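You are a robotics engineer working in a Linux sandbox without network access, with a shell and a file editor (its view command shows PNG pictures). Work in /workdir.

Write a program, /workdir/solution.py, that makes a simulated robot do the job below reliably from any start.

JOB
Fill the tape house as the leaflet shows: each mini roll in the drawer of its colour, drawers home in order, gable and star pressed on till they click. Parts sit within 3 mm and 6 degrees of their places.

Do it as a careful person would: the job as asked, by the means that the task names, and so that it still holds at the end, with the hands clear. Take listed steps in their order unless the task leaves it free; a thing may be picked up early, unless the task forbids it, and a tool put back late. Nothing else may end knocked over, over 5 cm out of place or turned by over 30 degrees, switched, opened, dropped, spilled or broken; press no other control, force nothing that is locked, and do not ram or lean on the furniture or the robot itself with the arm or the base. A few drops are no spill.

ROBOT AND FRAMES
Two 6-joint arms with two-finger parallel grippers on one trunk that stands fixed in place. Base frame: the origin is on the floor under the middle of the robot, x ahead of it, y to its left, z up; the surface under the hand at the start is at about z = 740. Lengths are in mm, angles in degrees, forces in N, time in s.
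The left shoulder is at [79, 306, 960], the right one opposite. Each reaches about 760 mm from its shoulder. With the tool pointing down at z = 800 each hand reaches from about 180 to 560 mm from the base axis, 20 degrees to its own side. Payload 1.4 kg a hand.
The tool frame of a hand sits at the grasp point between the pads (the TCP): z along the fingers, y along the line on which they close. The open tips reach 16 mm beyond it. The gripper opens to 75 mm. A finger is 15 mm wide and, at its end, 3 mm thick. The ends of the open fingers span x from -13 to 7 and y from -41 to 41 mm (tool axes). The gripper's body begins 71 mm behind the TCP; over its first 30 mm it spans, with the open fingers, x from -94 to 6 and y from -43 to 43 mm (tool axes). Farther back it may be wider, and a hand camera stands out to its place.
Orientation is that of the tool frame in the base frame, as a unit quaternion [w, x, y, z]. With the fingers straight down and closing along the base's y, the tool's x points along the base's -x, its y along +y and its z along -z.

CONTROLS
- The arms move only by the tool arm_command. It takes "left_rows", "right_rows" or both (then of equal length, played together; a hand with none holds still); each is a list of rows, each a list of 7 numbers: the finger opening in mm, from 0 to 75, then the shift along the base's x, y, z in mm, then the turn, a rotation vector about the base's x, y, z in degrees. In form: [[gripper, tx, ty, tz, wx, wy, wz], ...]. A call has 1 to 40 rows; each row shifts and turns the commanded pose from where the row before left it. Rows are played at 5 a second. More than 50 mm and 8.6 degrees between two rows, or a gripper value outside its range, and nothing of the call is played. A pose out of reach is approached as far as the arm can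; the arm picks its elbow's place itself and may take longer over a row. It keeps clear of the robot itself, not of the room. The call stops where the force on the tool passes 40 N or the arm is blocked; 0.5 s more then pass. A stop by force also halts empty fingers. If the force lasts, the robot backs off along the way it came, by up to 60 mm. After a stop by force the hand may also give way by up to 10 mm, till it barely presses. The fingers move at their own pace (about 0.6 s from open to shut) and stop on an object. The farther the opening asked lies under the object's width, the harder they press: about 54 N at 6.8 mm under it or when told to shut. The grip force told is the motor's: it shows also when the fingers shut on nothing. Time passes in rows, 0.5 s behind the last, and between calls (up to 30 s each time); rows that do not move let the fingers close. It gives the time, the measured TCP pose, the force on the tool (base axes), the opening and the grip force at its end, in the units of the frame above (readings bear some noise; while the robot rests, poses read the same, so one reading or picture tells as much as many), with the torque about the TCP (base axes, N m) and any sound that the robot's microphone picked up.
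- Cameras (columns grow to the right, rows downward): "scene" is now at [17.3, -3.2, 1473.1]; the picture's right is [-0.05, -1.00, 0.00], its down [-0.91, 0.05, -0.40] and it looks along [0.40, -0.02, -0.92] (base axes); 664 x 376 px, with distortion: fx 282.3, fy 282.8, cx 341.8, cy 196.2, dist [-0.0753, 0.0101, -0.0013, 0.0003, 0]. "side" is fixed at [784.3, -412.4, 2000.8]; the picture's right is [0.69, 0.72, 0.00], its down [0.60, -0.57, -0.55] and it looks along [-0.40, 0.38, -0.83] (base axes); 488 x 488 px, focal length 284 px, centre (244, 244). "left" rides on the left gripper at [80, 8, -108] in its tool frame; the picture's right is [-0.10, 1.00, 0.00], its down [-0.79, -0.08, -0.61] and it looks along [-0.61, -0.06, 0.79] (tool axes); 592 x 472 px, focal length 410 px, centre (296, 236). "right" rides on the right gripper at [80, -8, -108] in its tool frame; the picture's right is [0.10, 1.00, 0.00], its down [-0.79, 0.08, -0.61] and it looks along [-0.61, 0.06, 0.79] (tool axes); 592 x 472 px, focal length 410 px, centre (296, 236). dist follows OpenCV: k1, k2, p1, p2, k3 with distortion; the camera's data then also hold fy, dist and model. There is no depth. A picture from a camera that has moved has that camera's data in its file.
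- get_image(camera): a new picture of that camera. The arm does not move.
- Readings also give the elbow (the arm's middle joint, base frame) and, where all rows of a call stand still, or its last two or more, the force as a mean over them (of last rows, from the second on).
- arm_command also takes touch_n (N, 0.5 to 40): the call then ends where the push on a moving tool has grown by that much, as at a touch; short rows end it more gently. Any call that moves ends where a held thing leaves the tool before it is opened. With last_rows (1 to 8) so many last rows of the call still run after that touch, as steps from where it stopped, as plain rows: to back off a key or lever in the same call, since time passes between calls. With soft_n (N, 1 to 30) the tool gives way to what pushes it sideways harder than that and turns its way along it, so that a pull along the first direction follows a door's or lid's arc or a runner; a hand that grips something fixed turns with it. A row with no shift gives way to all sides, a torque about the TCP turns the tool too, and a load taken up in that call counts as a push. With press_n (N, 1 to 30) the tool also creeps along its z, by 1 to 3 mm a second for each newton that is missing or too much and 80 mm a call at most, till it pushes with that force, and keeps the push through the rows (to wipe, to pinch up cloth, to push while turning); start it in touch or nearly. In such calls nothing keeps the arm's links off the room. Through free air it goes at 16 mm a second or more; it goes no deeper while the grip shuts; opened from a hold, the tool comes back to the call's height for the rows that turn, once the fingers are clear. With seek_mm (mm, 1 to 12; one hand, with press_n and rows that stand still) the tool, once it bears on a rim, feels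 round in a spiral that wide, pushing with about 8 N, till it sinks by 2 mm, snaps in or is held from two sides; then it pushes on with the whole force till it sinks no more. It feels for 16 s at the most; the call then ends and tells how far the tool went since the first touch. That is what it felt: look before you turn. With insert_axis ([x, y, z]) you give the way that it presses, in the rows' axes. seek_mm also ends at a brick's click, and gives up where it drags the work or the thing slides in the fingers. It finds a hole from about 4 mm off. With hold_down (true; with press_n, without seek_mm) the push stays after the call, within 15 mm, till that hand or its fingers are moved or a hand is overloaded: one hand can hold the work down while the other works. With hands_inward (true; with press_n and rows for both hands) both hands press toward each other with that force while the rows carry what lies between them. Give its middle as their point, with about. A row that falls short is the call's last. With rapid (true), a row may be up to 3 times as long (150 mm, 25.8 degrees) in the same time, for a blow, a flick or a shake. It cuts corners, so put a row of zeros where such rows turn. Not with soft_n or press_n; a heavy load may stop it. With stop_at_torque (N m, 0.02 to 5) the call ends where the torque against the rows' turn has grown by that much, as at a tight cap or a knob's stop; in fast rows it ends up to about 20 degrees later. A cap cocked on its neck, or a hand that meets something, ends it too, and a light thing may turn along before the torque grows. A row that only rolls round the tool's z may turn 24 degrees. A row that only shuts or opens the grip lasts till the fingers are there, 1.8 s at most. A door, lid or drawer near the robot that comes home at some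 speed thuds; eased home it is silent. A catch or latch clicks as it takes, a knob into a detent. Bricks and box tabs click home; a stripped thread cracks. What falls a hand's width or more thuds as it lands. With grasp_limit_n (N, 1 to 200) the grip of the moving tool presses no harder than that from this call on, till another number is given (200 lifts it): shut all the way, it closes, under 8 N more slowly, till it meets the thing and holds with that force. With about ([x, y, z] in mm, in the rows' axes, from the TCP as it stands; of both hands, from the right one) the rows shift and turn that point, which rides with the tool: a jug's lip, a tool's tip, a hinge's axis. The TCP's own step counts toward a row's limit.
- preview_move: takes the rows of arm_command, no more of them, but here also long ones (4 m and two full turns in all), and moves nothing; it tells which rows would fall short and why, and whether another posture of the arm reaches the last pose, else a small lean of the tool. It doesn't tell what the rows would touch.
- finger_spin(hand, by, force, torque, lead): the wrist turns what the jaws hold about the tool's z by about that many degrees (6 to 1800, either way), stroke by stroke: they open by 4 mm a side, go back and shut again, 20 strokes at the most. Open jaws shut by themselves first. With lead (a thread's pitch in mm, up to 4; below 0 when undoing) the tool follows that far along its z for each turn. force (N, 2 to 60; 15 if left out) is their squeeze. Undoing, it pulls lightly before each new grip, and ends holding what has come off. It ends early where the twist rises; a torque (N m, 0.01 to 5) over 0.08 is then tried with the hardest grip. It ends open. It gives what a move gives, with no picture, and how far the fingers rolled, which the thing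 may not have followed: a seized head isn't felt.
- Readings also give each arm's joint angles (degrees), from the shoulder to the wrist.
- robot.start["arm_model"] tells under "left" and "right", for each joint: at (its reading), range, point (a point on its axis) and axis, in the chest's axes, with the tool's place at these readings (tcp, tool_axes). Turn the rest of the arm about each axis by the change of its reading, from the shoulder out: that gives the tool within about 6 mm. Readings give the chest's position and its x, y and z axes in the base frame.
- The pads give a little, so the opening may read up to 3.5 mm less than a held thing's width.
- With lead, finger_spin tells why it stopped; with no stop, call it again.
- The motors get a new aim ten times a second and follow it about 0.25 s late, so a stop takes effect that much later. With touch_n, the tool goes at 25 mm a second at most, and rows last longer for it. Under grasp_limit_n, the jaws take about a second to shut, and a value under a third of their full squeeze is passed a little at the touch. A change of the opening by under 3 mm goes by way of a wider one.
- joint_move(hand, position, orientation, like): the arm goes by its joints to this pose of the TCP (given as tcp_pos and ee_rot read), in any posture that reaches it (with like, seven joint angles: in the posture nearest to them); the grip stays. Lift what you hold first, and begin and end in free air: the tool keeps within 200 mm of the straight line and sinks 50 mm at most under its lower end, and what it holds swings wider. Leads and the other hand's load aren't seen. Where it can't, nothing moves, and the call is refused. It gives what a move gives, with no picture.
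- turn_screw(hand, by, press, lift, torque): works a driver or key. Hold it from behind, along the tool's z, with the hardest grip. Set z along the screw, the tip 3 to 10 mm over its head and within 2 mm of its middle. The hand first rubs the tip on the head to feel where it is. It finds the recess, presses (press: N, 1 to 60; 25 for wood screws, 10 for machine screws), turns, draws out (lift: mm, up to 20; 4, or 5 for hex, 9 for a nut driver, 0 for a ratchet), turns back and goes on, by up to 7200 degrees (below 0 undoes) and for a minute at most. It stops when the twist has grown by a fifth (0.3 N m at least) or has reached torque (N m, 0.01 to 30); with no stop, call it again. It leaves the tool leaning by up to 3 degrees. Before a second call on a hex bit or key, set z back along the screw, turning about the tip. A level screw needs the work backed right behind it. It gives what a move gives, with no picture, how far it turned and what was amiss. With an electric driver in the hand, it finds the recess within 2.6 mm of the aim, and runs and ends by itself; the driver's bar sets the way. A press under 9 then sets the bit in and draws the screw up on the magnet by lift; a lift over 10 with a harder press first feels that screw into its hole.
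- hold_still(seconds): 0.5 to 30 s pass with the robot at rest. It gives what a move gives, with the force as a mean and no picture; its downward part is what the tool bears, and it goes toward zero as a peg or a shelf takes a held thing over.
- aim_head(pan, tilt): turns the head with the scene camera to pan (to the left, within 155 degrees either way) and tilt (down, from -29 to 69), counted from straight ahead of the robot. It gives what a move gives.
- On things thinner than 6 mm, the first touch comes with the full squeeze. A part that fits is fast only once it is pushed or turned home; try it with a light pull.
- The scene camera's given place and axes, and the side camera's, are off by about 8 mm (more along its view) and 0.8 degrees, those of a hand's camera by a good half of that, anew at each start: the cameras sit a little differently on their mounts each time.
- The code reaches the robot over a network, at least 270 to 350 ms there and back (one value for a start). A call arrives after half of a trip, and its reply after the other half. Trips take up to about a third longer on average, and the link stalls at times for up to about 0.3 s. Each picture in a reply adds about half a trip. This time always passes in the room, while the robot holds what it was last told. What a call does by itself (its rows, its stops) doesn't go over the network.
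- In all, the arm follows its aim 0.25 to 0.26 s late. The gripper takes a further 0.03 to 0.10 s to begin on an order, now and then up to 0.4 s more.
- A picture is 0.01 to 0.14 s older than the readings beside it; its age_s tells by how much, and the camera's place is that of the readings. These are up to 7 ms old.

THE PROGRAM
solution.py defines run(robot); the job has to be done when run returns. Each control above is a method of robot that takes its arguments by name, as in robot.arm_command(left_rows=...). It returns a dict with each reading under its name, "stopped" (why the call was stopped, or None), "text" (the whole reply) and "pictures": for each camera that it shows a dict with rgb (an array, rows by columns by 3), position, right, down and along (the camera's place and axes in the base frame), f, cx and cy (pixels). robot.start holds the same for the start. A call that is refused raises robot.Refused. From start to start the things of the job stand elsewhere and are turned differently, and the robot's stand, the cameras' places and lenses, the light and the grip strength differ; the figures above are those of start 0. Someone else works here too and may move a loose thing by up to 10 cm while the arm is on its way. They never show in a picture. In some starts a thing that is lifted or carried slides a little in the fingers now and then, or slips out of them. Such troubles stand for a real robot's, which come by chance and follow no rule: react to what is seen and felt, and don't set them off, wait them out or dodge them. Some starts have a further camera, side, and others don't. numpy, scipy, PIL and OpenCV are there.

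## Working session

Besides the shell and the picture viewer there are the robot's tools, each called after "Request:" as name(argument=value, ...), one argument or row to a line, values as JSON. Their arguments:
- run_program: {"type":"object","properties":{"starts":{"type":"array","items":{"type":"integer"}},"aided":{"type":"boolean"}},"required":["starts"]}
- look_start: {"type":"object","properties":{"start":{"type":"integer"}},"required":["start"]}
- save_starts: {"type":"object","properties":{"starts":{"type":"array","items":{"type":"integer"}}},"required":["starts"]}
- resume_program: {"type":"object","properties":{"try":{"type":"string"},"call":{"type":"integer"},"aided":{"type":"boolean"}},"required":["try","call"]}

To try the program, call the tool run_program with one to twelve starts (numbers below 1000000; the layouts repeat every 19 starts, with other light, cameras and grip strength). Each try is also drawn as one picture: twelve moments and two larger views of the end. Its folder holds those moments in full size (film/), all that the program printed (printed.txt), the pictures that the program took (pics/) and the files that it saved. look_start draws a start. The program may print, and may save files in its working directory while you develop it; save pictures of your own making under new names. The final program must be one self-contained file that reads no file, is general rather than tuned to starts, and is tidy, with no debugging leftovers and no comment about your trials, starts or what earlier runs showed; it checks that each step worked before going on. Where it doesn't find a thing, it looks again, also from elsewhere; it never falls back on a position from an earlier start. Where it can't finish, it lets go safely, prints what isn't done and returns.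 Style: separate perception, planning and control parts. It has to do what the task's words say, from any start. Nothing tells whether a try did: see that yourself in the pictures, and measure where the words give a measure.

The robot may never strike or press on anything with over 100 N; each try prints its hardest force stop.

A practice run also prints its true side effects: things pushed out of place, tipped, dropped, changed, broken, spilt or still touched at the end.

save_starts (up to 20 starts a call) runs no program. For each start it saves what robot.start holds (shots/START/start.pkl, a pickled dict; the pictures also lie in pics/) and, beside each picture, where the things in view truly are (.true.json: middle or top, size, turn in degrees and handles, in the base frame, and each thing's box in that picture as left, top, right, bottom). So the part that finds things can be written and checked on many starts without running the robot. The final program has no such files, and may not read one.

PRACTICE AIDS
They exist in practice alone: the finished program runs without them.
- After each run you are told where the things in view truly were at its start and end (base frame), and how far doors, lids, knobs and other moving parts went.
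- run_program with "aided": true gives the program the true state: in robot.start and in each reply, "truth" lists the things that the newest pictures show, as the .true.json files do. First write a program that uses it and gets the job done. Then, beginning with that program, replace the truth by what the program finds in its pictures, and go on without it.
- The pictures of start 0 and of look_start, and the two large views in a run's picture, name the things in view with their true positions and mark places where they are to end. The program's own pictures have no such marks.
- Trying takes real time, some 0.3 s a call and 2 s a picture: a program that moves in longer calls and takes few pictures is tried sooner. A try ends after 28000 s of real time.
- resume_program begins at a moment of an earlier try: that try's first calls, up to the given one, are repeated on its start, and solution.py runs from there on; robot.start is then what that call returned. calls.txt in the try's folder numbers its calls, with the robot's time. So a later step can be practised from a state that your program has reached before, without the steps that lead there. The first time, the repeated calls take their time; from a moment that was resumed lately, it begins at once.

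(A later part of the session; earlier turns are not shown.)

```bash
cd /workdir/dev; python3 - <<'E'
import json,glob
for f in sorted(glob.glob('/workdir/shots/*/**/*.true.json',recursive=True)):
    if '/6/' in f or '/18/' in f or '/15/' in f:
        d=json.load(open(f));d=d if isinstance(d,list) else d.get('things',d)
        for t in d:
            if isinstance(t,dict) and t.get('name') in('gable','star'): print(f[14:30],t['name'],t['centre'],t['yaw'])
E
cat > m4.py <<'E'
import mock,types,numpy as np
np.set_printoptions(precision=0,suppress=True,linewidth=200)
for L in (6,13,16):
    G=mock.build(L,'e14.py');g=types.SimpleNamespace(**G);W=g.World();A=[g.Arm(None,h,W) for h in('left','right')];J=g.Job(W);K=J.kit;H=K[g.HOUSE]
    for t in list(W.things):
        if t.shape in g.SMALL: t.put_on_table(g.upright(-500,0,740,0),g.sliding(1,1))
    K[g.GABLE].put(H,g.GABLE_SEAT,g.sliding(1,1))
    for x in(440,420):
      for y in(20,45,70,95,120):
        H.put_on_table(g.upright(x,y,740,0),g.sliding(1,1))
        m=g.plan_mounting(W,K[g.STAR],K[g.GABLE])
        out=[x,y,'star',m and (m.arm.name,round(m.cost),m.grasp.width)]
        if L==6:
            out+=['ins',np.array([min(g.insertion_cost(W,a,H,K[g.DRAWER,c],s) for a in A for s in(1,-1)) for c in g.COLOURS]),'gable',[(round(c),round(180-g.lean_of(gr.seat))) for c,gr in g.takeable(W,A[0],K[g.GABLE].pose,g.GRASPS[g.GABLE],[K[g.GABLE]])[:3]]]
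        print(L,*out)
H.put_on_table(g.WORK_PLACE,g.sliding(1,1))
for z in(843,913):
  for arm in A:
    yaws,tilts,ways=g.grid(np.arange(-60.,61,15),(0,10.,20,30,40,50),(160,190.,220,260))
    spots=g.carry(arm.mount,np.c_[0*ways,-.27*ways,ways]);tools=g.shift(468,20,z)@g.pointing(yaws,tilts)@g.shift(*-spots.T)
    sl=g.slack(arm.solve(tools));room=g.Space(W,arm).room(tools,75);ok=np.flatnonzero((sl>5)&(room>20))
    print(z,arm.name,[(int(yaws[k]),int(tilts[k]),int(ways[k]),int(sl[k]),int(room[k])) for k in ok if ways[k]>170][:40])
E
python3 m4.py
```

```text
6 440 20 star None ins [0. 0. 0. 0. 0. 0. 0. 0.] gable [(7, 20), (15, 30), (27, 40)]
6 440 45 star None ins [0. 0. 0. 0. 0. 0. 0. 0.] gable [(7, 20), (15, 30), (27, 40)]
6 440 70 star None ins [0. 0. 0. 0. 0. 0. 0. 0.] gable [(7, 20), (7, 10), (15, 30)]
6 440 95 star ('right', 45, 45.6) ins [0. 0. 0. 0. 0. 0. 0. 0.] gable [(3, 10), (7, 20), (15, 30)]
6 440 120 star ('right', 49, 45.6) ins [0.3 0.  0.  0.  3.5 0.  0.  0. ] gable [(2, 10), (7, 20), (12, 0)]
6 420 20 star ('right', 37, 45.6) ins [0. 0. 0. 0. 0. 0. 0. 0.] gable [(7, 20), (10, 10), (15, 30)]
6 420 45 star ('right', 31, 45.6) ins [0. 0. 0. 0. 0. 0. 0. 0.] gable [(4, 10), (7, 20), (15, 30)]
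6 420 70 star None ins [0. 0. 0. 0. 0. 0. 0. 0.] gable [(2, 10), (7, 20), (15, 30)]
6 420 95 star ('right', 31, 45.6) ins [2.2 0.  0.  0.  5.6 0.  0.  0. ] gable [(2, 10), (7, 20), (10, 0)]
6 420 120 star ('right', 45, 45.6) ins [ 8.3  0.   0.   0.  11.8  0.   0.   0. ] gable [(2, 10), (5, 0), (7, 20)]
13 440 20 star ('right', 45, 45.6)
13 440 45 star ('right', 45, 45.6)
13 440 70 star ('right', 45, 45.6)
13 440 95 star ('right', 45, 45.6)
13 440 120 star ('right', 45, 45.6)
13 420 20 star ('right', 45, 45.6)
13 420 45 star ('right', 45, 45.6)
13 420 70 star ('right', 45, 45.6)
13 420 95 star ('right', 45, 45.6)
13 420 120 star ('right', 45, 45.6)
16 440 20 star ('right', 22, 45.6)
16 440 45 star ('right', 27, 12.0)
16 440 70 star ('right', 31, 45.6)
16 440 95 star ('right', 38, 12.0)
16 440 120 star None
16 420 20 star ('right', 22, 45.6)
16 420 45 star ('right', 27, 12.0)
16 420 70 star ('right', 27, 12.0)
16 420 95 star ('right', 38, 12.0)
16 420 120 star ('right', 38, 12.0)
843 left [(-60, 10, 220, 7, 33), (-60, 10, 260, 5, 40), (-60, 20, 220, 33, 37), (-60, 20, 260, 29, 40), (-60, 30, 220, 51, 38), (-60, 30, 260, 47, 40), (-60, 40, 220, 65, 34), (-60, 40, 260, 63, 40), (-60, 50, 220, 54, 28), (-60, 50, 260, 50, 40), (-45, 10, 220, 9, 27), (-45, 10, 260, 8, 40), (-45, 20, 220, 36, 39), (-45, 20, 260, 33, 40), (-45, 30, 220, 56, 38), (-45, 30, 260, 53, 40), (-45, 40, 220, 62, 33), (-45, 40, 260, 57, 40), (-45, 50, 220, 46, 26), (-45, 50, 260, 40, 40), (-30, 10, 220, 10, 30), (-30, 10, 260, 8, 40), (-30, 20, 220, 37, 39), (-30, 20, 260, 34, 40), (-30, 30, 220, 57, 35), (-30, 30, 260, 54, 40), (-30, 40, 220, 61, 34), (-30, 40, 260, 55, 40), (-30, 50, 220, 45, 40), (-30, 50, 260, 38, 40), (-15, 10, 220, 9, 34), (-15, 10, 260, 7, 40), (-15, 20, 220, 35, 35), (-15, 20, 260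, 32, 40), (-15, 30, 220, 54, 34), (-15, 30, 260, 51, 40), (-15, 40, 220, 64, 40), (-15, 40, 260, 59, 40), (-15, 50, 220, 49, 40), (-15, 50, 260, 43, 40)]
843 right [(-30, 30, 220, 6, 35), (-30, 40, 220, 15, 34), (-30, 40, 260, 5, 40), (-30, 50, 220, 17, 40), (-30, 50, 260, 7, 40), (-15, 20, 220, 10, 38), (-15, 20, 260, 7, 40), (-15, 30, 220, 28, 40), (-15, 30, 260, 23, 40), (-15, 40, 220, 40, 40), (-15, 40, 260, 33, 40), (-15, 50, 190, 41, 22), (-15, 50, 220, 40, 40), (-15, 50, 260, 39, 40), (0, 20, 220, 23, 34), (0, 20, 260, 19, 40), (0, 30, 220, 42, 40), (0, 30, 260, 38, 40), (0, 40, 190, 59, 25), (0, 40, 220, 57, 40), (0, 40, 260, 53, 40), (0, 50, 190, 50, 40), (0, 50, 220, 48, 40), (0, 50, 260, 46, 40), (15, 20, 220, 30, 39), (15, 20, 260, 27, 40), (15, 30, 220, 50, 38), (15, 30, 260, 47, 40), (15, 40, 220, 68, 40), (15, 40, 260, 66, 40), (15, 50, 190, 61, 22), (15, 50, 220, 56, 40), (15, 50, 260, 50, 40), (30, 20, 220, 33, 40), (30, 20, 260, 30, 40), (30, 30, 220, 55, 37), (30, 30, 260, 52, 40), (30, 40, 220, 66, 35), (30, 40, 260, 60, 40), (30, 50, 220, 50, 40)]
913 left [(-60, 20, 190, 18, 40), (-60, 20, 220, 15, 40), (-60, 20, 260, 10, 40), (-60, 30, 190, 38, 40), (-60, 30, 220, 36, 40), (-60, 30, 260, 31, 40), (-60, 40, 190, 56, 40), (-60, 40, 220, 53, 40), (-60, 40, 260, 49, 40), (-60, 50, 190, 60, 40), (-60, 50, 220, 58, 40), (-60, 50, 260, 54, 40), (-45, 20, 190, 21, 40), (-45, 20, 220, 19, 40), (-45, 20, 260, 15, 40), (-45, 30, 190, 43, 40), (-45, 30, 220, 41, 40), (-45, 30, 260, 37, 40), (-45, 40, 190, 62, 40), (-45, 40, 220, 60, 40), (-45, 40, 260, 56, 40), (-45, 50, 190, 61, 40), (-45, 50, 220, 57, 40), (-45, 50, 260, 51, 40), (-30, 20, 190, 22, 40), (-30, 20, 220, 20, 40), (-30, 20, 260, 16, 40), (-30, 30, 190, 44, 40), (-30, 30, 220, 42, 40), (-30, 30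, 260, 38, 40), (-30, 40, 190, 63, 40), (-30, 40, 220, 61, 40), (-30, 40, 260, 57, 40), (-30, 50, 190, 60, 40), (-30, 50, 220, 55, 40), (-30, 50, 260, 49, 40), (-15, 20, 190, 20, 40), (-15, 20, 220, 18, 40), (-15, 20, 260, 14, 40), (-15, 30, 190, 41, 40)]
913 right [(-30, 50, 190, 6, 40), (-15, 30, 190, 7, 40), (-15, 30, 220, 6, 40), (-15, 40, 190, 28, 40), (-15, 40, 220, 24, 40), (-15, 40, 260, 17, 40), (-15, 50, 190, 40, 40), (-15, 50, 220, 35, 40), (-15, 50, 260, 27, 40), (0, 30, 190, 26, 40), (0, 30, 220, 25, 40), (0, 30, 260, 20, 40), (0, 40, 190, 45, 40), (0, 40, 220, 42, 40), (0, 40, 260, 37, 40), (0, 50, 190, 50, 40), (0, 50, 220, 48, 40), (0, 50, 260, 46, 40), (15, 30, 190, 36, 40), (15, 30, 220, 34, 40), (15, 30, 260, 31, 40), (15, 40, 190, 56, 40), (15, 40, 220, 54, 40), (15, 40, 260, 50, 40), (15, 50, 190, 63, 40), (15, 50, 220, 61, 40), (15, 50, 260, 59, 40), (30, 20, 220, 7, 40), (30, 20, 260, 9, 40), (30, 30, 190, 40, 40), (30, 30, 220, 39, 40), (30, 30, 260, 36, 40), (30, 40, 190, 61, 40), (30, 40, 220, 60, 40), (30, 40, 260, 56, 40), (30, 50, 190, 65, 40), (30, 50, 220, 60, 40), (30, 50, 260, 54, 40), (45, 20, 220, 7, 40), (45, 20, 260, 9, 40)]
```

```bash
cd /workdir/dev; cat > m5.py <<'E'
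import mock,types,numpy as np
np.set_printoptions(precision=0,suppress=True,linewidth=200)
G=mock.build(1,'e14.py');g=types.SimpleNamespace(**G)
pw=G['plan_witness']
def f(W,arm,target,busy):
    print(arm.name,target[:3,3],[b[:3,3] for b in busy])
    yaws,tilts,ways=g.grid((15,30),(20,30),(220.,260));spots=g.carry(arm.mount,np.c_[0*ways,-.27*ways,ways]);tools=target@g.pointing(yaws,tilts)@g.shift(*-spots.T)
    S=g.Space(W,arm);print(S.room(tools,75));print(tools[:,:3,3])
    S.obstacles=[p for t in busy for p in g.hand_parts(t,75)];print(S.room(tools,75));raise SystemExit
G['plan_witness']=f
G['main'](None)
E
python3 m5.py
```

```text
right [468.6  20.4 843.3] [array([468.6,  21.6, 885.7]), array([469.3,  22.4, 913.5])]
[14.2 40.  24.3 40.  15.5 40.  14.3 40. ]
[[426.5   9.3 938.9]
 [399.9   0.6 969.5]
 [411.1   5.2 929.9]
 [379.8  -4.8 955.1]
 [430.8  -1.2 938.9]
 [407.4 -16.5 969.5]
 [417.   -9.2 929.9]
 [389.3 -26.9 955.1]]
[-19.9  -2.3 -20.    8.3 -18.3  -1.7 -26.   -0.7]
```

```bash
cd /workdir/dev; ./e <<'E'
sub('66','(10.0, 20.0, 30.0, 40.0), (190.0, 220.0, 260.0))','(30.0, 40.0, 50.0), (220.0, 245.0, 270.0, 300.0))','-0.27 * ways','-0.2 * ways','np.abs(tilts - 25) / 2 + ways / 4','np.abs(tilts - 42) / 2 + ways / 3')
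sub('64','(-40, -20, 0, 20, 40), (30, 38, 48))):','(-40, -20, 0, 20, 40), (30, 38, 48, 54, 59))):',
'''        slant = math.tan(math.radians(tilt)) * math.cos(math.radians(yaw))
        touches = [((-half - 14.0, end * 100, 5.0), -end)]
        if thing.shape is HOLDER:
            touches.append(((13 + 20 * slant, end * 92, 20.0) if full else (35 + 11 * slant, end * 100, 5.0), end))
''','''        slant = math.tan(math.radians(tilt)) * math.cos(math.radians(yaw))
        touches = [((-half - 14.0, end * 100, 5.0), -end)]
        if thing.shape is HOLDER:
            touches.append(((13 + 15 * slant, end * 100, 21.0) if full else (35 + 11 * slant, end * 100, 5.0), end))
''')
sub('45','''    def loosen(self, deviations):
        self.estimate.loosen(self.slot, self.apparent(deviations))
''','''    def loosen(self, deviations):
        self.estimate.loosen(self.slot, self.apparent(deviations))

    @contextlib.contextmanager
    def supposed(self, place):
        """For planning: lets a thing on the table seem to stand elsewhere for a while."""
        seat, self.seat = self.seat, place @ inverse(self.place) @ self.seat
        yield
        self.seat = seat
''')
sub('45','place @ inverse(self.place) @ self.seat','place @ inverse(from_step(self.estimate.mean[self.slot]))')
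sub('66','def out_of_place(','''def plan_making_room(world, house, part, bearer):
    """A slide of the house to where it does not bar the way to a part that is to be mounted on it."""
    goals, costs = shift(*grid((0, -25, -50), (0, -40, 40, -80, 80, 115))) @ house.pose, []
    for goal in goals:
        with house.supposed(goal):
            move = plan_mounting(world, part, bearer)
        costs.append(move.cost + gap(goal, house.pose) / 10 if move else 500.0)

    def score(places):
        return np.array(costs)[gap(places[:, None], goals).argmin(axis=1)]

    return plan_slide(world, house, [(grasp, goals) for grasp in GRASPS[HOUSE]], score, 20.0)


def out_of_place(''')
sub('85','''            offering = plan_offering(world, part, bearer)
            if offering is None:
                break
            self.slide(part.bearer, offering)
''','''            offering = plan_offering(world, part, bearer)
            making_room = offering or plan_making_room(world, self.house, part, bearer)
            if making_room is None:
                break
            self.slide(part.bearer if offering else self.house, making_room)
''')
E
time python3 mock.py e14.py 2>&1 | cut -c1-220; for L in 6 10; do python3 mock.py e14.py $L -v 2>&1 | sed -n '/mount gable/,$p' | grep -v "clasp\|release\|set_down" | head -22| cut -c1-150; done
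```

```text
L0/0 cpu7 carry2 slide4 stow2 !!0  []
L1/0 cpu7 carry4 slide3 stow2 !!0  []
L2/0 cpu5 carry3 slide3 stow2 !!0  []
L3/0 cpu7 carry3 slide3 stow2 !!0  []
L4/0 cpu10 carry5 slide5 stow2 !!0  []
L5/0 cpu6 carry4 slide3 stow2 !!0  []
L6/0 cpu13 carry4 slide8 stow2 !!0  []
L7/0 cpu5 carry1 slide4 stow2 !!0  []
L8/0 cpu9 carry4 slide4 stow2 !!0  []
L9/0 cpu7 carry2 slide3 stow2 !!0  []
L10/0 cpu9 carry5 slide4 stow2 !!0  []
L11/0 cpu5 carry2 slide3 stow2 !!0  []
L12/0 cpu5 carry2 slide3 stow2 !!0  []
L13/0 cpu9 carry4 slide4 stow2 !!0  []
L14/0 cpu5 carry3 slide3 stow2 !!0  []
L15/0 cpu7 carry3 slide4 stow2 !!0  []
L16/0 cpu3 carry0 slide3 stow2 !!0  []
L17/0 cpu6 carry3 slide3 stow2 !!0  []
L18/0 cpu4 carry2 slide3 stow2 !!0  []
3 mount gable house
3 carry_out orange drawer Move(left c31 w48 tilt15 -> [550. 250.] yaw-90 [])
3 pick left orange drawer Grasp(w48 tilt15)
4 slide gable's rest Move(left c568 w0 tilt48 -> [690. 473.] yaw-69 [])
4 slide gable's rest Move(left c67 w16 tilt48 -> [550. 423.] yaw6 [])
5 carry_out orange drawer Move(left c23 w48 tilt0 -> [450. 250.] yaw0 [])
5 pick left orange drawer Grasp(w48 tilt0)
6 slide gable's rest Move(left c25 w16 tilt0 -> [550. 389.] yaw6 [])
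6 pick left gable Grasp(w16 tilt20) 22.0
6 run
6 put_back gable's rest
7 slide gable's rest Move(left c92 w60 tilt25 -> [718. 376.] yaw-54 [])
7 slide gable's rest Move(left c60 w60 tilt45 -> [718. 411.] yaw-39 [])
8 slide gable's rest Move(left c46 w0 tilt38 -> [742. 396.] yaw-24 [])
8 mount star gable
9 carry_out white roll Move(right c47 w35 tilt30 -> [ 375. -175.] yaw0 [])
9 pick right white roll Grasp(w35 tilt30)
10 slide house Move(left c40 w56 tilt15 -> [416.  22.] yaw0 [])
10 pick right star Grasp(w46 tilt30) 22.0
10 run
10 put_back star's block
L6/0 cpu10 carry4 slide8 stow2 !!0  []
4 mount gable house
5 carry_out green roll Move(left c57 w35 tilt30 -> [500. 475.] yaw0 [])
5 pick left green roll Grasp(w35 tilt30)
5 carry_out purple drawer Move(left c34 w48 tilt0 -> [350. 350.] yaw0 [])
5 pick left purple drawer Grasp(w48 tilt0)
6 slide gable's rest Move(left c49 w0 tilt59 -> [617. 338.] yaw45 [])
6 pick left gable Grasp(w16 tilt30) 22.0
6 run
6 put_back gable's rest
7 slide gable's rest Move(left c23 w0 tilt38 -> [694. 371.] yaw0 [])
7 mount star gable
7 pick right star Grasp(w46 tilt48) 22.0
7 run
7 put_back star's block
L10/0 cpu7 carry5 slide4 stow2 !!0  []
real	1m7.888s
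user	2m9.454s
sys	0m1.301s
```

```bash
cd /workdir/dev; cat > e15.py <<'E'
def main(robot):
    trace('carry_out','slide','pick','set_down','drop_in','centre','Entry.run','push_home','clasp','release','Job.fill','Job.stow','find','lose','Job.make_way','Job.fetch','Job.bring_house','Job.mount','Job.put_back','Fitting.run')
    W=World();L,R=[Arm(robot,h,W) for h in('left','right')]
    J=Job(W);K=J.kit;dump(W,'world.pkl')
    J.persist(J.bring_house)
    def attempt(*a):
        try: J.persist(*a);return True
        except Trouble as e: print('FAILED',a[0].__name__,e)
    cs=[c for c in COLOURS if all(handy(W,J.house,K[s,c]) and graspable(W,K[s,c]) for s in SMALL)]
    for c in cs[:2]: attempt(J.stow,c)
    ok=attempt(J.mount,K[GABLE],K[HOUSE]);attempt(J.put_back,K[HOLDER])
    if ok: attempt(J.mount,K[STAR],K[GABLE]);attempt(J.put_back,K[BLOCK])
    for a in W.arms: a.park()
TRIES=1
E
python3 mock.py e15.py 0 3 7 18| cut -c1-200; sh mk.sh e15.py
```

```text
L0/0 cpu10 carry4 slide4 stow4 !!0  []
L3/0 cpu11 carry5 slide3 stow4 !!0  []
L7/0 cpu9 carry4 slide4 stow4 !!0  []
L18/0 cpu10 carry6 slide3 stow4 !!0  []
```

Request:
run_program(
  starts=[0,1,3,5,6,7,10,11,13,14,16,18],
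  aided=true,
)

```text
start 0: the program ran to its end; ended at 502 s after 261 calls; force stops 0; side effects: none; picture: runs/019_start0/film.png
truly, at the start (base frame, mm): plywood house middle [416.0, -197.0, 787.0], turned -172.0 degrees; little drawer middle [561.0, -436.0, 753.0], turned 163.0 degrees; mini roll middle [573.0, 64.0, 747.0], turned -144.0 degrees; little drawer middle [443.0, -83.0, 753.0], turned 162.0 degrees; mini roll middle [592.0, -512.0, 747.0], turned -65.0 degrees; little drawer middle [550.0, -354.0, 753.0], turned -2.0 degrees; mini roll middle [357.0, -62.0, 747.0], turned -58.0 degrees; little drawer middle [479.0, 152.0, 753.0], turned -55.0 degrees; mini roll middle [359.0, 8.0, 747.0], turned -136.0 degrees; little drawer middle [377.0, -381.0, 753.0], turned 93.0 degrees; mini roll middle [668.0, -73.0, 747.0], turned -14.0 degrees; little drawer middle [404.0, 308.0, 753.0], turned 84.0 degrees; mini roll middle [553.0, 388.0, 747.0], turned -67.0 degrees; little drawer middle [677.0, 403.0, 753.0], turned 53.0 degrees; mini roll middle [318.0, -548.0, 747.0], turned -20.0 degrees; little drawer middle [461.0, -329.0, 753.0], turned -165.0 degrees
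truly, at the end (base frame, mm): plywood house middle [485.0, 8.0, 787.0], turned -89.0 degrees; little drawer middle [561.0, -436.0, 753.0], turned 163.0 degrees; mini roll middle [573.0, 64.0, 747.0], turned -144.0 degrees; little drawer middle [459.0, 34.0, 808.0], turned -89.0 degrees; mini roll middle [466.0, 36.0, 807.0], turned -6.0 degrees; little drawer middle [461.0, -18.0, 808.0], turned -89.0 degrees; mini roll middle [466.0, -19.0, 807.0], turned -172.0 degrees; little drawer middle [488.0, 246.0, 753.0], turned -91.0 degrees; mini roll middle [372.0, 196.0, 747.0], turned -135.0 degrees; little drawer middle [377.0, -381.0, 753.0], turned 93.0 degrees; mini roll middle [668.0, -73.0, 747.0], turned -14.0 degrees; little drawer middle [353.0, 341.0, 753.0], turned 83.0 degrees; mini roll middle [553.0, 388.0, 747.0], turned -67.0 degrees; little drawer middle [677.0, 403.0, 753.0], turned 53.0 degrees; mini roll middle [318.0, -548.0, 747.0], turned -20.0 degrees; little drawer middle [461.0, -329.0, 753.0], turned -165.0 degrees
FAILED g the gable does not show where it should
FAILED g there is no way to put the gable's rest back
calls 261 t 501.9 cpu 52

start 1: the program ran to its end; ended at 525 s after 315 calls; force stops 0; side effects: none; picture: runs/019_start1/film.png
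truly, at the start (base frame, mm): plywood house middle [538.0, -48.0, 787.0], turned -90.0 degrees; little drawer middle [443.0, -83.0, 753.0], turned -95.0 degrees; mini roll middle [496.0, 242.0, 747.0], turned 84.0 degrees; little drawer middle [450.0, 379.0, 753.0], turned 141.0 degrees; mini roll middle [409.0, -529.0, 747.0], turned 137.0 degrees; little drawer middle [753.0, -482.0, 753.0], turned -178.0 degrees; mini roll middle [351.0, -79.0, 747.0], turned 45.0 degrees; little drawer middle [533.0, 118.0, 753.0], turned -108.0 degrees; mini roll middle [578.0, 465.0, 747.0], turned -171.0 degrees; little drawer middle [291.0, -187.0, 753.0], turned 123.0 degrees; mini roll middle [586.0, -430.0, 747.0], turned 91.0 degrees; little drawer middle [668.0, -29.0, 753.0], turned -31.0 degrees; mini roll middle [368.0, 240.0, 747.0], turned -116.0 degrees; little drawer middle [376.0, 99.0, 753.0], turned 76.0 degrees; mini roll middle [667.0, -180.0, 747.0], turned 63.0 degrees; little drawer middle [376.0, -290.0, 753.0], turned -30.0 degrees
truly, at the end (base frame, mm): plywood house middle [496.0, 5.0, 787.0], turned -93.0 degrees; little drawer middle [477.0, 86.0, 808.0], turned -93.0 degrees; little drawer middle [473.0, 33.0, 808.0], turned -93.0 degrees; little drawer middle [753.0, -482.0, 753.0], turned -178.0 degrees; mini roll middle [298.0, -275.0, 747.0], turned 45.0 degrees; little drawer middle [472.0, 321.0, 753.0], turned -90.0 degrees; mini roll middle [578.0, 465.0, 747.0], turned -171.0 degrees; little drawer middle [291.0, -187.0, 753.0], turned 123.0 degrees; mini roll middle [586.0, -430.0, 747.0], turned 91.0 degrees; little drawer middle [668.0, -29.0, 753.0], turned -31.0 degrees; mini roll middle [368.0, 240.0, 747.0], turned -116.0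 degrees; little drawer middle [298.0, 297.0, 753.0], turned -91.0 degrees; mini roll middle [667.0, -180.0, 747.0], turned 63.0 degrees; little drawer middle [376.0, -290.0, 753.0], turned -30.0 degrees; mini roll middle [425.0, -176.0, 747.0], turned 44.0 degrees; gable middle [627.0, 248.0, 786.0], turned -88.0 degrees
FAILED g the gable does not show where it should
calls 315 t 524.9 cpu 52

start 3: the program ran to its end; ended at 518 s after 303 calls; force stops 0; side effects: none; picture: runs/019_start3/film.png
truly, at the start (base frame, mm): plywood house middle [440.0, 14.0, 787.0], turned 0.0 degrees; little drawer middle [598.0, -319.0, 753.0], turned 40.0 degrees; mini roll middle [475.0, 264.0, 747.0], turned 91.0 degrees; little drawer middle [526.0, 401.0, 753.0], turned 1.0 degrees; mini roll middle [447.0, -563.0, 747.0], turned -155.0 degrees; little drawer middle [385.0, -387.0, 753.0], turned -95.0 degrees; mini roll middle [647.0, 120.0, 747.0], turned -176.0 degrees; little drawer middle [307.0, 119.0, 753.0], turned 31.0 degrees; mini roll middle [415.0, 128.0, 747.0], turned -56.0 degrees; little drawer middle [574.0, -487.0, 753.0], turned 49.0 degrees; mini roll middle [623.0, -84.0, 747.0], turned -158.0 degrees; little drawer middle [753.0, 184.0, 753.0], turned -86.0 degrees; mini roll middle [534.0, 228.0, 747.0], turned 27.0 degrees; little drawer middle [270.0, 358.0, 753.0], turned -51.0 degrees; mini roll middle [694.0, -363.0, 747.0], turned -4.0 degrees; little drawer middle [329.0, -239.0, 753.0], turned -83.0 degrees
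truly, at the end (base frame, mm): plywood house middle [496.0, 3.0, 787.0], turned -90.0 degrees; little drawer middle [471.0, 83.0, 808.0], turned -92.0 degrees; mini roll middle [477.0, 83.0, 807.0], turned 166.0 degrees; little drawer middle [471.0, 30.0, 808.0], turned -90.0 degrees; little drawer middle [385.0, -387.0, 753.0], turned -95.0 degrees; mini roll middle [647.0, 120.0, 747.0], turned -176.0 degrees; little drawer middle [307.0, 236.0, 753.0], turned -32.0 degrees; mini roll middle [410.0, 215.0, 747.0], turned -55.0 degrees; little drawer middle [574.0, -487.0, 753.0], turned 49.0 degrees; mini roll middle [623.0, -84.0, 747.0], turned -158.0 degrees; little drawer middle [753.0, 184.0, 753.0], turned -86.0 degrees; mini roll middle [534.0, 228.0, 747.0], turned 27.0 degrees; little drawer middle [270.0, 358.0, 753.0], turned -51.0 degrees; mini roll middle [694.0, -363.0, 747.0], turned -4.0 degrees; little drawer middle [329.0, -239.0, 753.0], turned -83.0 degrees; mini roll middle [498.0, -189.0, 747.0], turned 116.0 degrees
FAILED g the gable's rest does not show where it should
calls 303 t 517.8 cpu 46

start 5: the program ran to its end; ended at 469 s after 257 calls; force stops 0; side effects: none; picture: runs/019_start5/film.png
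truly, at the start (base frame, mm): plywood house middle [551.0, -44.0, 787.0], turned -84.0 degrees; little drawer middle [674.0, -507.0, 753.0], turned 115.0 degrees; mini roll middle [309.0, 247.0, 747.0], turned 150.0 degrees; little drawer middle [443.0, 11.0, 753.0], turned -28.0 degrees; mini roll middle [464.0, -282.0, 747.0], turned -57.0 degrees; little drawer middle [586.0, -479.0, 753.0], turned 83.0 degrees; mini roll middle [585.0, 124.0, 747.0], turned -120.0 degrees; little drawer middle [520.0, 281.0, 753.0], turned 20.0 degrees; mini roll middle [335.0, 172.0, 747.0], turned -49.0 degrees; little drawer middle [431.0, -512.0, 753.0], turned -86.0 degrees; mini roll middle [554.0, -398.0, 747.0], turned -133.0 degrees; little drawer middle [303.0, 64.0, 753.0], turned -123.0 degrees; mini roll middle [395.0, 358.0, 747.0], turned -127.0 degrees; little drawer middle [490.0, 170.0, 753.0], turned -150.0 degrees; mini roll middle [625.0, -401.0, 747.0], turned -160.0 degrees; little drawer middle [480.0, -399.0, 753.0], turned 92.0 degrees
truly, at the end (base frame, mm): plywood house middle [489.0, 24.0, 787.0], turned -90.0 degrees; little drawer middle [674.0, -507.0, 753.0], turned 115.0 degrees; mini roll middle [309.0, 247.0, 747.0], turned 150.0 degrees; little drawer middle [465.0, 50.0, 808.0], turned -90.0 degrees; little drawer middle [586.0, -479.0, 753.0], turned 83.0 degrees; mini roll middle [585.0, 124.0, 747.0], turned -120.0 degrees; little drawer middle [464.0, -56.0, 808.0], turned -91.0 degrees; little drawer middle [431.0, -512.0, 753.0], turned -86.0 degrees; mini roll middle [554.0, -398.0, 747.0], turned -133.0 degrees; little drawer middle [295.0, -198.0, 753.0], turned -89.0 degrees; mini roll middle [395.0, 358.0, 747.0],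 turned -127.0 degrees; little drawer middle [472.0, 375.0, 753.0], turned -90.0 degrees; mini roll middle [625.0, -401.0, 747.0], turned -160.0 degrees; little drawer middle [480.0, -399.0, 753.0], turned 92.0 degrees; mini roll middle [451.0, -172.0, 747.0], turned 128.0 degrees; gable middle [650.0, 248.0, 786.0], turned -86.0 degrees
FAILED g the gable's rest does not show where it should
calls 257 t 468.4 cpu 45

start 6: the program ran to its end; ended at 178 s after 78 calls; force stops 0; side effects: none; picture: runs/019_start6/film.png
truly, at the start (base frame, mm): plywood house middle [456.0, 120.0, 787.0], turned 27.0 degrees; little drawer middle [591.0, -156.0, 753.0], turned -101.0 degrees; mini roll middle [459.0, 560.0, 747.0], turned 23.0 degrees; little drawer middle [703.0, 85.0, 753.0], turned -7.0 degrees; mini roll middle [409.0, -38.0, 747.0], turned 99.0 degrees; little drawer middle [507.0, -57.0, 753.0], turned -106.0 degrees; mini roll middle [582.0, 613.0, 747.0], turned -87.0 degrees; little drawer middle [434.0, 425.0, 753.0], turned -102.0 degrees; mini roll middle [624.0, 112.0, 747.0], turned 6.0 degrees; little drawer middle [691.0, -267.0, 753.0], turned 142.0 degrees; mini roll middle [345.0, -107.0, 747.0], turned -68.0 degrees; little drawer middle [593.0, 281.0, 753.0], turned 89.0 degrees; mini roll middle [466.0, 349.0, 747.0], turned 36.0 degrees; little drawer middle [323.0, 270.0, 753.0], turned -165.0 degrees; mini roll middle [402.0, -231.0, 747.0], turned -27.0 degrees; little drawer middle [320.0, -274.0, 753.0], turned 34.0 degrees
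truly, at the end (base frame, mm): plywood house middle [456.0, 120.0, 787.0], turned 27.0 degrees; little drawer middle [591.0, -156.0, 753.0], turned -101.0 degrees; mini roll middle [459.0, 560.0, 747.0], turned 23.0 degrees; little drawer middle [703.0, 85.0, 753.0], turned -7.0 degrees; mini roll middle [409.0, -38.0, 747.0], turned 99.0 degrees; little drawer middle [507.0, -57.0, 753.0], turned -106.0 degrees; mini roll middle [582.0, 613.0, 747.0], turned -87.0 degrees; little drawer middle [434.0, 425.0, 753.0], turned -102.0 degrees; mini roll middle [624.0, 112.0, 747.0], turned 6.0 degrees; little drawer middle [691.0, -267.0, 753.0], turned 142.0 degrees; mini roll middle [345.0, -107.0, 747.0], turned -68.0 degrees; little drawer middle [593.0, 281.0, 753.0], turned 89.0 degrees; mini roll middle [466.0, 349.0, 747.0], turned 36.0 degrees; little drawer middle [323.0, 270.0, 753.0], turned -165.0 degrees; mini roll middle [402.0, -231.0, 747.0], turned -27.0 degrees; little drawer middle [320.0, -274.0, 753.0], turned 34.0 degrees
<run_path>.Trouble: not all parts of the kit can be found
calls 78 t 177.2 cpu 28

start 7: the program ran to its end; ended at 3 s after 3 calls; force stops 0; side effects: none; picture: runs/019_start7/film.png
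truly, at the start (base frame, mm): plywood house middle [533.0, -153.0, 787.0], turned -84.0 degrees; little drawer middle [641.0, -261.0, 753.0], turned 118.0 degrees; mini roll middle [535.0, 258.0, 747.0], turned 63.0 degrees; little drawer middle [551.0, 130.0, 753.0], turned 103.0 degrees; mini roll middle [377.0, -318.0, 747.0], turned 55.0 degrees; little drawer middle [334.0, -493.0, 753.0], turned -38.0 degrees; mini roll middle [371.0, 38.0, 747.0], turned 158.0 degrees; little drawer middle [365.0, -135.0, 753.0], turned -59.0 degrees; mini roll middle [614.0, 282.0, 747.0], turned 86.0 degrees; little drawer middle [664.0, -458.0, 753.0], turned 21.0 degrees; mini roll middle [431.0, -544.0, 747.0], turned -130.0 degrees; little drawer middle [440.0, 211.0, 753.0], turned -103.0 degrees; mini roll middle [396.0, 325.0, 747.0], turned 61.0 degrees; little drawer middle [642.0, -168.0, 753.0], turned 39.0 degrees; mini roll middle [479.0, -651.0, 747.0], turned 174.0 degrees; little drawer middle [562.0, -434.0, 753.0], turned -107.0 degrees
truly, at the end (base frame, mm): plywood house middle [533.0, -153.0, 787.0], turned -84.0 degrees; little drawer middle [641.0, -261.0, 753.0], turned 118.0 degrees; mini roll middle [535.0, 258.0, 747.0], turned 63.0 degrees; little drawer middle [551.0, 130.0, 753.0], turned 103.0 degrees; mini roll middle [377.0, -318.0, 747.0], turned 55.0 degrees; little drawer middle [334.0, -493.0, 753.0], turned -38.0 degrees; mini roll middle [371.0, 38.0, 747.0], turned 158.0 degrees; little drawer middle [365.0, -135.0, 753.0], turned -59.0 degrees; mini roll middle [614.0, 282.0, 747.0], turned 86.0 degrees; little drawer middle [664.0, -458.0, 753.0], turned 21.0 degrees; mini roll middle [431.0, -544.0, 747.0], turned -130.0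 degrees; little drawer middle [440.0, 211.0, 753.0], turned -103.0 degrees; mini roll middle [396.0, 325.0, 747.0], turned 61.0 degrees; little drawer middle [642.0, -168.0, 753.0], turned 39.0 degrees; mini roll middle [479.0, -651.0, 747.0], turned 174.0 degrees; little drawer middle [562.0, -434.0, 753.0], turned -107.0 degrees
<run_path>.NoWay: the left arm finds no clear way
calls 3 t 2.0 cpu 3

start 10: the program ran to its end; ended at 773 s after 425 calls; force stops 0; side effects: none; picture: runs/019_start10/film.png
truly, at the start (base frame, mm): plywood house middle [384.0, 7.0, 787.0], turned 97.0 degrees; little drawer middle [517.0, -106.0, 753.0], turned -99.0 degrees; mini roll middle [406.0, 275.0, 747.0], turned 115.0 degrees; little drawer middle [440.0, 431.0, 753.0], turned -175.0 degrees; mini roll middle [479.0, -313.0, 747.0], turned 139.0 degrees; little drawer middle [585.0, -269.0, 753.0], turned 97.0 degrees; mini roll middle [629.0, 322.0, 747.0], turned -79.0 degrees; little drawer middle [677.0, 126.0, 753.0], turned -115.0 degrees; mini roll middle [532.0, 135.0, 747.0], turned 154.0 degrees; little drawer middle [659.0, -385.0, 753.0], turned 22.0 degrees; mini roll middle [688.0, -145.0, 747.0], turned -11.0 degrees; little drawer middle [509.0, 242.0, 753.0], turned -33.0 degrees; mini roll middle [499.0, 542.0, 747.0], turned 149.0 degrees; little drawer middle [526.0, 362.0, 753.0], turned -179.0 degrees; mini roll middle [653.0, 14.0, 747.0], turned 146.0 degrees; little drawer middle [386.0, -233.0, 753.0], turned -47.0 degrees
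truly, at the end (base frame, mm): plywood house middle [496.0, 28.0, 787.0], turned -92.0 degrees; little drawer middle [474.0, 109.0, 808.0], turned -92.0 degrees; little drawer middle [472.0, 55.0, 808.0], turned -92.0 degrees; mini roll middle [248.0, -327.0, 747.0], turned 125.0 degrees; little drawer middle [585.0, -269.0, 753.0], turned 97.0 degrees; mini roll middle [451.0, 414.0, 747.0], turned -76.0 degrees; little drawer middle [677.0, 126.0, 753.0], turned -115.0 degrees; mini roll middle [401.0, 362.0, 747.0], turned 155.0 degrees; little drawer middle [659.0, -385.0, 753.0], turned 22.0 degrees; mini roll middle [688.0, -145.0, 747.0], turned -11.0 degrees; little drawer middle [509.0, 242.0, 753.0], turned -33.0 degrees; mini roll middle [499.0, 542.0, 747.0], turned 149.0 degrees; little drawer middle [395.0, 287.0, 753.0], turned -90.0 degrees; mini roll middle [653.0, 14.0, 747.0], turned 146.0 degrees; little drawer middle [386.0, -233.0, 753.0], turned -47.0 degrees; mini roll middle [554.0, -188.0, 747.0], turned 26.0 degrees
FAILED g the gable's rest does not show where it should
FAILED g the gable's rest does not show where it should
calls 425 t 772.7 cpu 82

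start 11: the program ran to its end; ended at 553 s after 308 calls; force stops 0; side effects: none; picture: runs/019_start11/film.png
truly, at the start (base frame, mm): plywood house middle [559.0, -91.0, 787.0], turned -87.0 degrees; little drawer middle [391.0, -140.0, 753.0], turned -32.0 degrees; mini roll middle [519.0, 196.0, 747.0], turned -155.0 degrees; little drawer middle [444.0, 396.0, 753.0], turned 90.0 degrees; mini roll middle [468.0, -208.0, 747.0], turned -169.0 degrees; little drawer middle [389.0, -621.0, 753.0], turned -48.0 degrees; mini roll middle [665.0, 41.0, 747.0], turned -139.0 degrees; little drawer middle [394.0, 200.0, 753.0], turned 20.0 degrees; mini roll middle [377.0, 12.0, 747.0], turned -136.0 degrees; little drawer middle [677.0, -416.0, 753.0], turned 94.0 degrees; mini roll middle [318.0, -225.0, 747.0], turned -164.0 degrees; little drawer middle [668.0, -143.0, 753.0], turned 14.0 degrees; mini roll middle [455.0, 67.0, 747.0], turned -19.0 degrees; little drawer middle [557.0, 419.0, 753.0], turned 86.0 degrees; mini roll middle [279.0, -430.0, 747.0], turned -165.0 degrees; little drawer middle [548.0, -416.0, 753.0], turned -126.0 degrees
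truly, at the end (base frame, mm): plywood house middle [491.0, 1.0, 787.0], turned -94.0 degrees; little drawer middle [470.0, 83.0, 808.0], turned -95.0 degrees; mini roll middle [477.0, 85.0, 807.0], turned 178.0 degrees; little drawer middle [468.0, 29.0, 808.0], turned -94.0 degrees; mini roll middle [474.0, 28.0, 807.0], turned -136.0 degrees; little drawer middle [389.0, -621.0, 753.0], turned -48.0 degrees; mini roll middle [665.0, 41.0, 747.0], turned -139.0 degrees; little drawer middle [394.0, 200.0, 753.0], turned 20.0 degrees; mini roll middle [271.0, -177.0, 747.0], turned -135.0 degrees; little drawer middle [677.0, -416.0, 753.0], turned 94.0 degrees; mini roll middle [318.0, -225.0, 747.0], turned -164.0 degrees; little drawer middle [668.0, -143.0, 753.0], turned 14.0 degrees; mini roll middle [473.0, 244.0, 747.0], turned -19.0 degrees; little drawer middle [557.0, 419.0, 753.0], turned 86.0 degrees; mini roll middle [279.0, -430.0, 747.0], turned -165.0 degrees; little drawer middle [548.0, -416.0, 753.0], turned -126.0 degrees
FAILED g the gable's rest does not show where it should
calls 308 t 553.1 cpu 55

start 13: the program ran to its end; ended at 603 s after 342 calls; force stops 0; side effects: none; picture: runs/019_start13/film.png
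truly, at the start (base frame, mm): plywood house middle [558.0, 30.0, 787.0], turned 94.0 degrees; little drawer middle [451.0, 110.0, 753.0], turned -146.0 degrees; mini roll middle [480.0, 193.0, 747.0], turned 93.0 degrees; little drawer middle [773.0, 327.0, 753.0], turned -105.0 degrees; mini roll middle [463.0, -171.0, 747.0], turned -48.0 degrees; little drawer middle [662.0, -376.0, 753.0], turned -57.0 degrees; mini roll middle [691.0, 503.0, 747.0], turned -166.0 degrees; little drawer middle [508.0, 356.0, 753.0], turned -7.0 degrees; mini roll middle [363.0, 285.0, 747.0], turned 17.0 degrees; little drawer middle [387.0, -295.0, 753.0], turned 174.0 degrees; mini roll middle [407.0, 213.0, 747.0], turned 119.0 degrees; little drawer middle [389.0, 409.0, 753.0], turned -88.0 degrees; mini roll middle [533.0, -253.0, 747.0], turned -98.0 degrees; little drawer middle [370.0, -460.0, 753.0], turned -9.0 degrees; gable middle [612.0, 361.0, 786.0], turned -88.0 degrees; star middle [663.0, -103.0, 782.0], turned -63.0 degrees
truly, at the end (base frame, mm): plywood house middle [478.0, 1.0, 787.0], turned -93.0 degrees; little drawer middle [457.0, 81.0, 808.0], turned -92.0 degrees; little drawer middle [773.0, 327.0, 753.0], turned -105.0 degrees; mini roll middle [463.0, -171.0, 747.0], turned -48.0 degrees; little drawer middle [452.0, -25.0, 808.0], turned -93.0 degrees; mini roll middle [457.0, -25.0, 807.0], turned 137.0 degrees; little drawer middle [460.0, 312.0, 753.0], turned -91.0 degrees; mini roll middle [363.0, 285.0, 747.0], turned 17.0 degrees; little drawer middle [387.0, -295.0, 753.0], turned 174.0 degrees; mini roll middle [620.0, -217.0, 747.0], turned 170.0 degrees; little drawer middle [328.0, -205.0, 753.0], turned -151.0 degrees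; little drawer middle [389.0, 409.0, 753.0], turned -88.0 degrees; mini roll middle [533.0, -253.0, 747.0], turned -98.0 degrees; little drawer middle [370.0, -460.0, 753.0], turned -9.0 degrees; mini roll middle [457.0, -237.0, 747.0], turned -138.0 degrees; gable middle [604.0, 358.0, 786.0], turned -84.0 degrees
FAILED g the gable's rest does not show where it should
calls 342 t 603.2 cpu 59

start 14: the program ran to its end; ended at 128 s after 64 calls; force stops 0; side effects: none; picture: runs/019_start14/film.png
truly, at the start (base frame, mm): plywood house middle [538.0, -48.0, 787.0], turned -90.0 degrees; little drawer middle [420.0, -110.0, 753.0], turned 36.0 degrees; mini roll middle [551.0, 116.0, 747.0], turned 116.0 degrees; little drawer middle [499.0, 252.0, 753.0], turned -78.0 degrees; mini roll middle [245.0, -240.0, 747.0], turned 53.0 degrees; little drawer middle [551.0, -453.0, 753.0], turned 159.0 degrees; mini roll middle [656.0, -17.0, 747.0], turned -56.0 degrees; little drawer middle [413.0, 86.0, 753.0], turned 75.0 degrees; mini roll middle [423.0, -19.0, 747.0], turned 145.0 degrees; little drawer middle [462.0, -216.0, 753.0], turned -84.0 degrees; mini roll middle [714.0, -331.0, 747.0], turned -100.0 degrees; little drawer middle [599.0, 468.0, 753.0], turned -110.0 degrees; mini roll middle [443.0, 183.0, 747.0], turned 4.0 degrees; little drawer middle [296.0, 175.0, 753.0], turned -14.0 degrees; mini roll middle [382.0, -489.0, 747.0], turned 134.0 degrees; little drawer middle [570.0, -233.0, 753.0], turned 2.0 degrees
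truly, at the end (base frame, mm): plywood house middle [538.0, -48.0, 787.0], turned -90.0 degrees; little drawer middle [420.0, -110.0, 753.0], turned 36.0 degrees; mini roll middle [551.0, 116.0, 747.0], turned 116.0 degrees; little drawer middle [499.0, 252.0, 753.0], turned -78.0 degrees; mini roll middle [245.0, -240.0, 747.0], turned 53.0 degrees; little drawer middle [551.0, -453.0, 753.0], turned 159.0 degrees; mini roll middle [656.0, -17.0, 747.0], turned -56.0 degrees; little drawer middle [413.0, 86.0, 753.0], turned 75.0 degrees; little drawer middle [462.0, -216.0, 753.0], turned -84.0 degrees; mini roll middle [714.0, -331.0, 747.0], turned -100.0 degrees; little drawer middle [599.0, 468.0, 753.0], turned -110.0 degrees; mini roll middle [443.0, 183.0, 747.0], turned 4.0 degrees; little drawer middle [296.0, 175.0, 753.0], turned -14.0 degrees; mini roll middle [382.0, -489.0, 747.0], turned 134.0 degrees; little drawer middle [570.0, -233.0, 753.0], turned 2.0 degrees; mini roll middle [631.0, -159.0, 747.0], turned 137.0 degrees
<run_path>.Trouble: the red roll does not show where it should
calls 64 t 126.5 cpu 25

start 16: the program ran to its end; ended at 537 s after 337 calls; force stops 0; side effects: none; picture: runs/019_start16/film.png
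truly, at the start (base frame, mm): plywood house middle [533.0, 36.0, 787.0], turned -90.0 degrees; little drawer middle [421.0, -328.0, 753.0], turned -132.0 degrees; mini roll middle [286.0, 476.0, 747.0], turned -157.0 degrees; little drawer middle [299.0, 142.0, 753.0], turned -161.0 degrees; mini roll middle [433.0, -143.0, 747.0], turned -153.0 degrees; little drawer middle [394.0, -468.0, 753.0], turned -107.0 degrees; mini roll middle [434.0, 137.0, 747.0], turned -175.0 degrees; little drawer middle [661.0, 5.0, 753.0], turned 138.0 degrees; mini roll middle [407.0, 71.0, 747.0], turned -125.0 degrees; little drawer middle [546.0, -438.0, 753.0], turned -167.0 degrees; mini roll middle [680.0, 150.0, 747.0], turned 25.0 degrees; little drawer middle [364.0, 368.0, 753.0], turned -92.0 degrees; mini roll middle [725.0, 265.0, 747.0], turned 125.0 degrees; little drawer middle [475.0, 440.0, 753.0], turned 60.0 degrees; mini roll middle [659.0, -183.0, 747.0], turned 6.0 degrees; little drawer middle [666.0, -263.0, 753.0], turned 158.0 degrees
truly, at the end (base frame, mm): plywood house middle [525.0, 19.0, 787.0], turned -91.0 degrees; little drawer middle [502.0, 99.0, 808.0], turned -91.0 degrees; little drawer middle [501.0, 46.0, 808.0], turned -91.0 degrees; little drawer middle [394.0, -468.0, 753.0], turned -107.0 degrees; mini roll middle [419.0, 228.0, 747.0], turned -144.0 degrees; little drawer middle [661.0, 5.0, 753.0], turned 138.0 degrees; mini roll middle [343.0, 230.0, 747.0], turned -125.0 degrees; little drawer middle [546.0, -438.0, 753.0], turned -167.0 degrees; mini roll middle [680.0, 150.0, 747.0], turned 25.0 degrees; little drawer middle [364.0, 368.0, 753.0], turned -92.0 degrees; mini roll middle [725.0, 265.0, 747.0], turned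 125.0 degrees; little drawer middle [475.0, 440.0, 753.0], turned 60.0 degrees; mini roll middle [659.0, -183.0, 747.0], turned 6.0 degrees; little drawer middle [666.0, -263.0, 753.0], turned 158.0 degrees; mini roll middle [361.0, -201.0, 747.0], turned -10.0 degrees; gable middle [599.0, 406.0, 786.0], turned -79.0 degrees
FAILED g the gable's rest does not show where it should
calls 337 t 537.2 cpu 58

start 18: the program ran to its end; ended at 431 s after 246 calls; force stops 0; side effects: none; picture: runs/019_start18/film.png
truly, at the start (base frame, mm): plywood house middle [546.0, -79.0, 787.0], turned -68.0 degrees; little drawer middle [401.0, 46.0, 753.0], turned 149.0 degrees; mini roll middle [573.0, 430.0, 747.0], turned 134.0 degrees; little drawer middle [372.0, 138.0, 753.0], turned 3.0 degrees; mini roll middle [405.0, -410.0, 747.0], turned 107.0 degrees; little drawer middle [650.0, -511.0, 753.0], turned 8.0 degrees; mini roll middle [325.0, -12.0, 747.0], turned -33.0 degrees; little drawer middle [561.0, 326.0, 753.0], turned 175.0 degrees; mini roll middle [611.0, 90.0, 747.0], turned 36.0 degrees; little drawer middle [326.0, -363.0, 753.0], turned -56.0 degrees; mini roll middle [506.0, -418.0, 747.0], turned 30.0 degrees; little drawer middle [490.0, 110.0, 753.0], turned 72.0 degrees; mini roll middle [499.0, 441.0, 747.0], turned -126.0 degrees; little drawer middle [284.0, 253.0, 753.0], turned 172.0 degrees; mini roll middle [430.0, -242.0, 747.0], turned -122.0 degrees; little drawer middle [671.0, -378.0, 753.0], turned 149.0 degrees
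truly, at the end (base frame, mm): plywood house middle [502.0, 10.0, 787.0], turned -95.0 degrees; little drawer middle [485.0, 92.0, 808.0], turned -95.0 degrees; mini roll middle [491.0, 91.0, 807.0], turned 70.0 degrees; little drawer middle [480.0, 39.0, 808.0], turned -95.0 degrees; little drawer middle [650.0, -511.0, 753.0], turned 8.0 degrees; mini roll middle [335.0, -169.0, 747.0], turned -33.0 degrees; little drawer middle [506.0, 351.0, 753.0], turned -90.0 degrees; mini roll middle [611.0, 90.0, 747.0], turned 36.0 degrees; little drawer middle [326.0, -363.0, 753.0], turned -56.0 degrees; mini roll middle [506.0, -418.0, 747.0], turned 30.0 degrees; little drawer middle [510.0, 207.0, 753.0], turned 180.0 degrees; mini roll middle [499.0, 441.0, 747.0], turned -126.0 degrees; little drawer middle [284.0, 253.0, 753.0], turned 172.0 degrees; mini roll middle [430.0, -242.0, 747.0], turned -122.0 degrees; little drawer middle [671.0, -378.0, 753.0], turned 149.0 degrees; mini roll middle [475.0, -547.0, 747.0], turned 88.0 degrees
FAILED g the gable does not show where it should
calls 246 t 430.6 cpu 39
```

```bash
cd /workdir/runs; for s in 0 5 11; do echo == $s; sed -n '/mount gable/,$p' 019_start$s/notes.txt | grep -v "clasp\|release\|set_down\|nudge" | head -24 | cut -c1-140; done; cat ../dev/sh1.py
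```

```text
== 0
[235 445] mount gable house
[235 445] slide gable's rest Move(left c35 w0 tilt38 -> [615. 198.] yaw26 [])
[238 454]    see gable's rest None m0
[239 457]    str err [-0.8 -1.4 -2.7  0.1  0.3 -0.3] w0.0
[241 464]    str err [ 1.3 -0.6  0.  -0.1 -0.2  0.1] w0.0
[244 464] !! the gable's rest does not show where it should
[244 464]    see gable's rest None m5
[244 464] find gable's rest
[246 470] mount gable house
[246 470] slide gable's rest Move(left c34 w0 tilt38 -> [616. 197.] yaw25 [])
[248 475]    see gable's rest None m0
[250 478]    see gable's rest None m0
[252 480]    see gable's rest None m0
[253 482]    str err [-0.5  0.1  1.1  0.1  0.2  0. ] w0.0
[255 488]    str err [ 2.  -0.9  0.2 -0.1 -0.5  0.1] w0.0
[257 488]    see gable's rest 0.70/0.19 m0
[257 488] pick left gable Grasp(w16 tilt48) 22.0
[260 495] !! the gable does not show where it should
[260 495]    see gable None m6 [ 0.1  0.1 -0.7  0.  -0.   0.1]
[260 495] put_back gable's rest
[260 495] !! there is no way to put the gable's rest back
[260 495] put_back gable's rest
[260 495] !! there is no way to put the gable's rest back
== 5
[219 391] mount gable house
[219 391] slide gable's rest Move(left c31 w0 tilt38 -> [585. 223.] yaw40 [])
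[221 397]    see gable's rest None m0
[223 399]    see gable's rest None m0
[225 401]    see gable's rest None m0
[227 403]    see gable's rest None m0
[228 406]    str err [ 0.4 -0.9 -0.4 -0.1 -0.2 -0.2] w0.1
[230 415]    str err [ 1.2 -0.4  1.7  0.2 -0.2  0.1] w0.1
[233 415] !! the gable's rest does not show where it should
[233 415]    see gable's rest None m7
[233 415] find gable's rest
[243 437] mount gable house
[243 437] slide gable's rest Move(left c30 w0 tilt38 -> [589. 221.] yaw36 [])
[246 445]    see gable's rest None m0
[247 447]    str err [-0.8 -0.8 -1.2 -0.1  0.2 -0.2] w0.1
[248 447]    see gable's rest None m0
[249 450]    str err [ 0.8 -0.1  0.8 -0.  -0.   0. ] w0.1
[251 458]    str err [-0.3 -0.2  0.6 -0.1  0.2  0.2] w0.1
[254 458] !! the gable's rest does not show where it should
[254 458]    see gable's rest None m8
[254 458] find gable's rest
[256 464] put_back gable's rest
== 11
[275 493] mount gable house
[275 493] slide gable's rest Move(left c31 w0 tilt38 -> [605. 208.] yaw30 [])
[277 498]    see gable's rest None m0
[279 500]    see gable's rest None m0
[281 502]    see gable's rest None m0
[282 505]    str err [-1.1  0.3 -0.   0.3 -0.1 -0.2] w0.0
[284 513]    str err [ 0.3 -0.1  0.4  0.   0.1  0. ] w0.0
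[287 513] !! the gable's rest does not show where it should
[287 513]    see gable's rest None m7
[287 513] find gable's rest
[289 519] mount gable house
[289 519] slide gable's rest Move(left c31 w0 tilt38 -> [604. 205.] yaw31 [])
[291 523]    see gable's rest None m0
[293 525]    see gable's rest None m0
[295 527]    see gable's rest None m0
[297 530]    see gable's rest None m0
[298 532]    str err [-0.6  3.5  0.2  0.2  0.3  0.2] w0.0
[300 540]    str err [ 0.3 -1.5  1.5  0.  -0.4  0.3] w0.0
[303 540] !! the gable's rest does not show where it should
[303 540]    see gable's rest None m6
[303 540] find gable's rest
[307 549] put_back gable's rest
# show pictures at calls with model overlay: sh1.py run n1 n2 ... [-n] (-n: use current solution.py)
from replay import *
import lib
run=sys.argv[1];ns=[int(a) for a in sys.argv[2:] if a.isdigit()];ims=[];sc=float(os.environ.get('SC',1.3));crop=eval(os.environ.get('CROP','None'))
def setup(G):
    ob=G['World'].observe
    def observe(s,arm,pic,wanted=()):
        v=ob(s,arm,pic,wanted)
        if G['R'].n in ns:
            ims.append(lib.draw(pic,[(t.shape,v.guess(t)) for t in s.things],sc,crop,screens=v.hands()))
            print(G['R'].n,[(G['NOUNS'][t.shape],t.colour,round(t.sighting.support,2) if t.sighting else None,t.missed) for t in s.things if v.coverage(t)>3])
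        return v
    G['World'].observe=observe
G=replay(run,max(ns)+1,src='/workdir/solution.py' if '-n' in sys.argv else None,setup=setup,quiet=True)
lib.tile(ims,min(len(ims),int(os.environ.get('COLS',2))))
```

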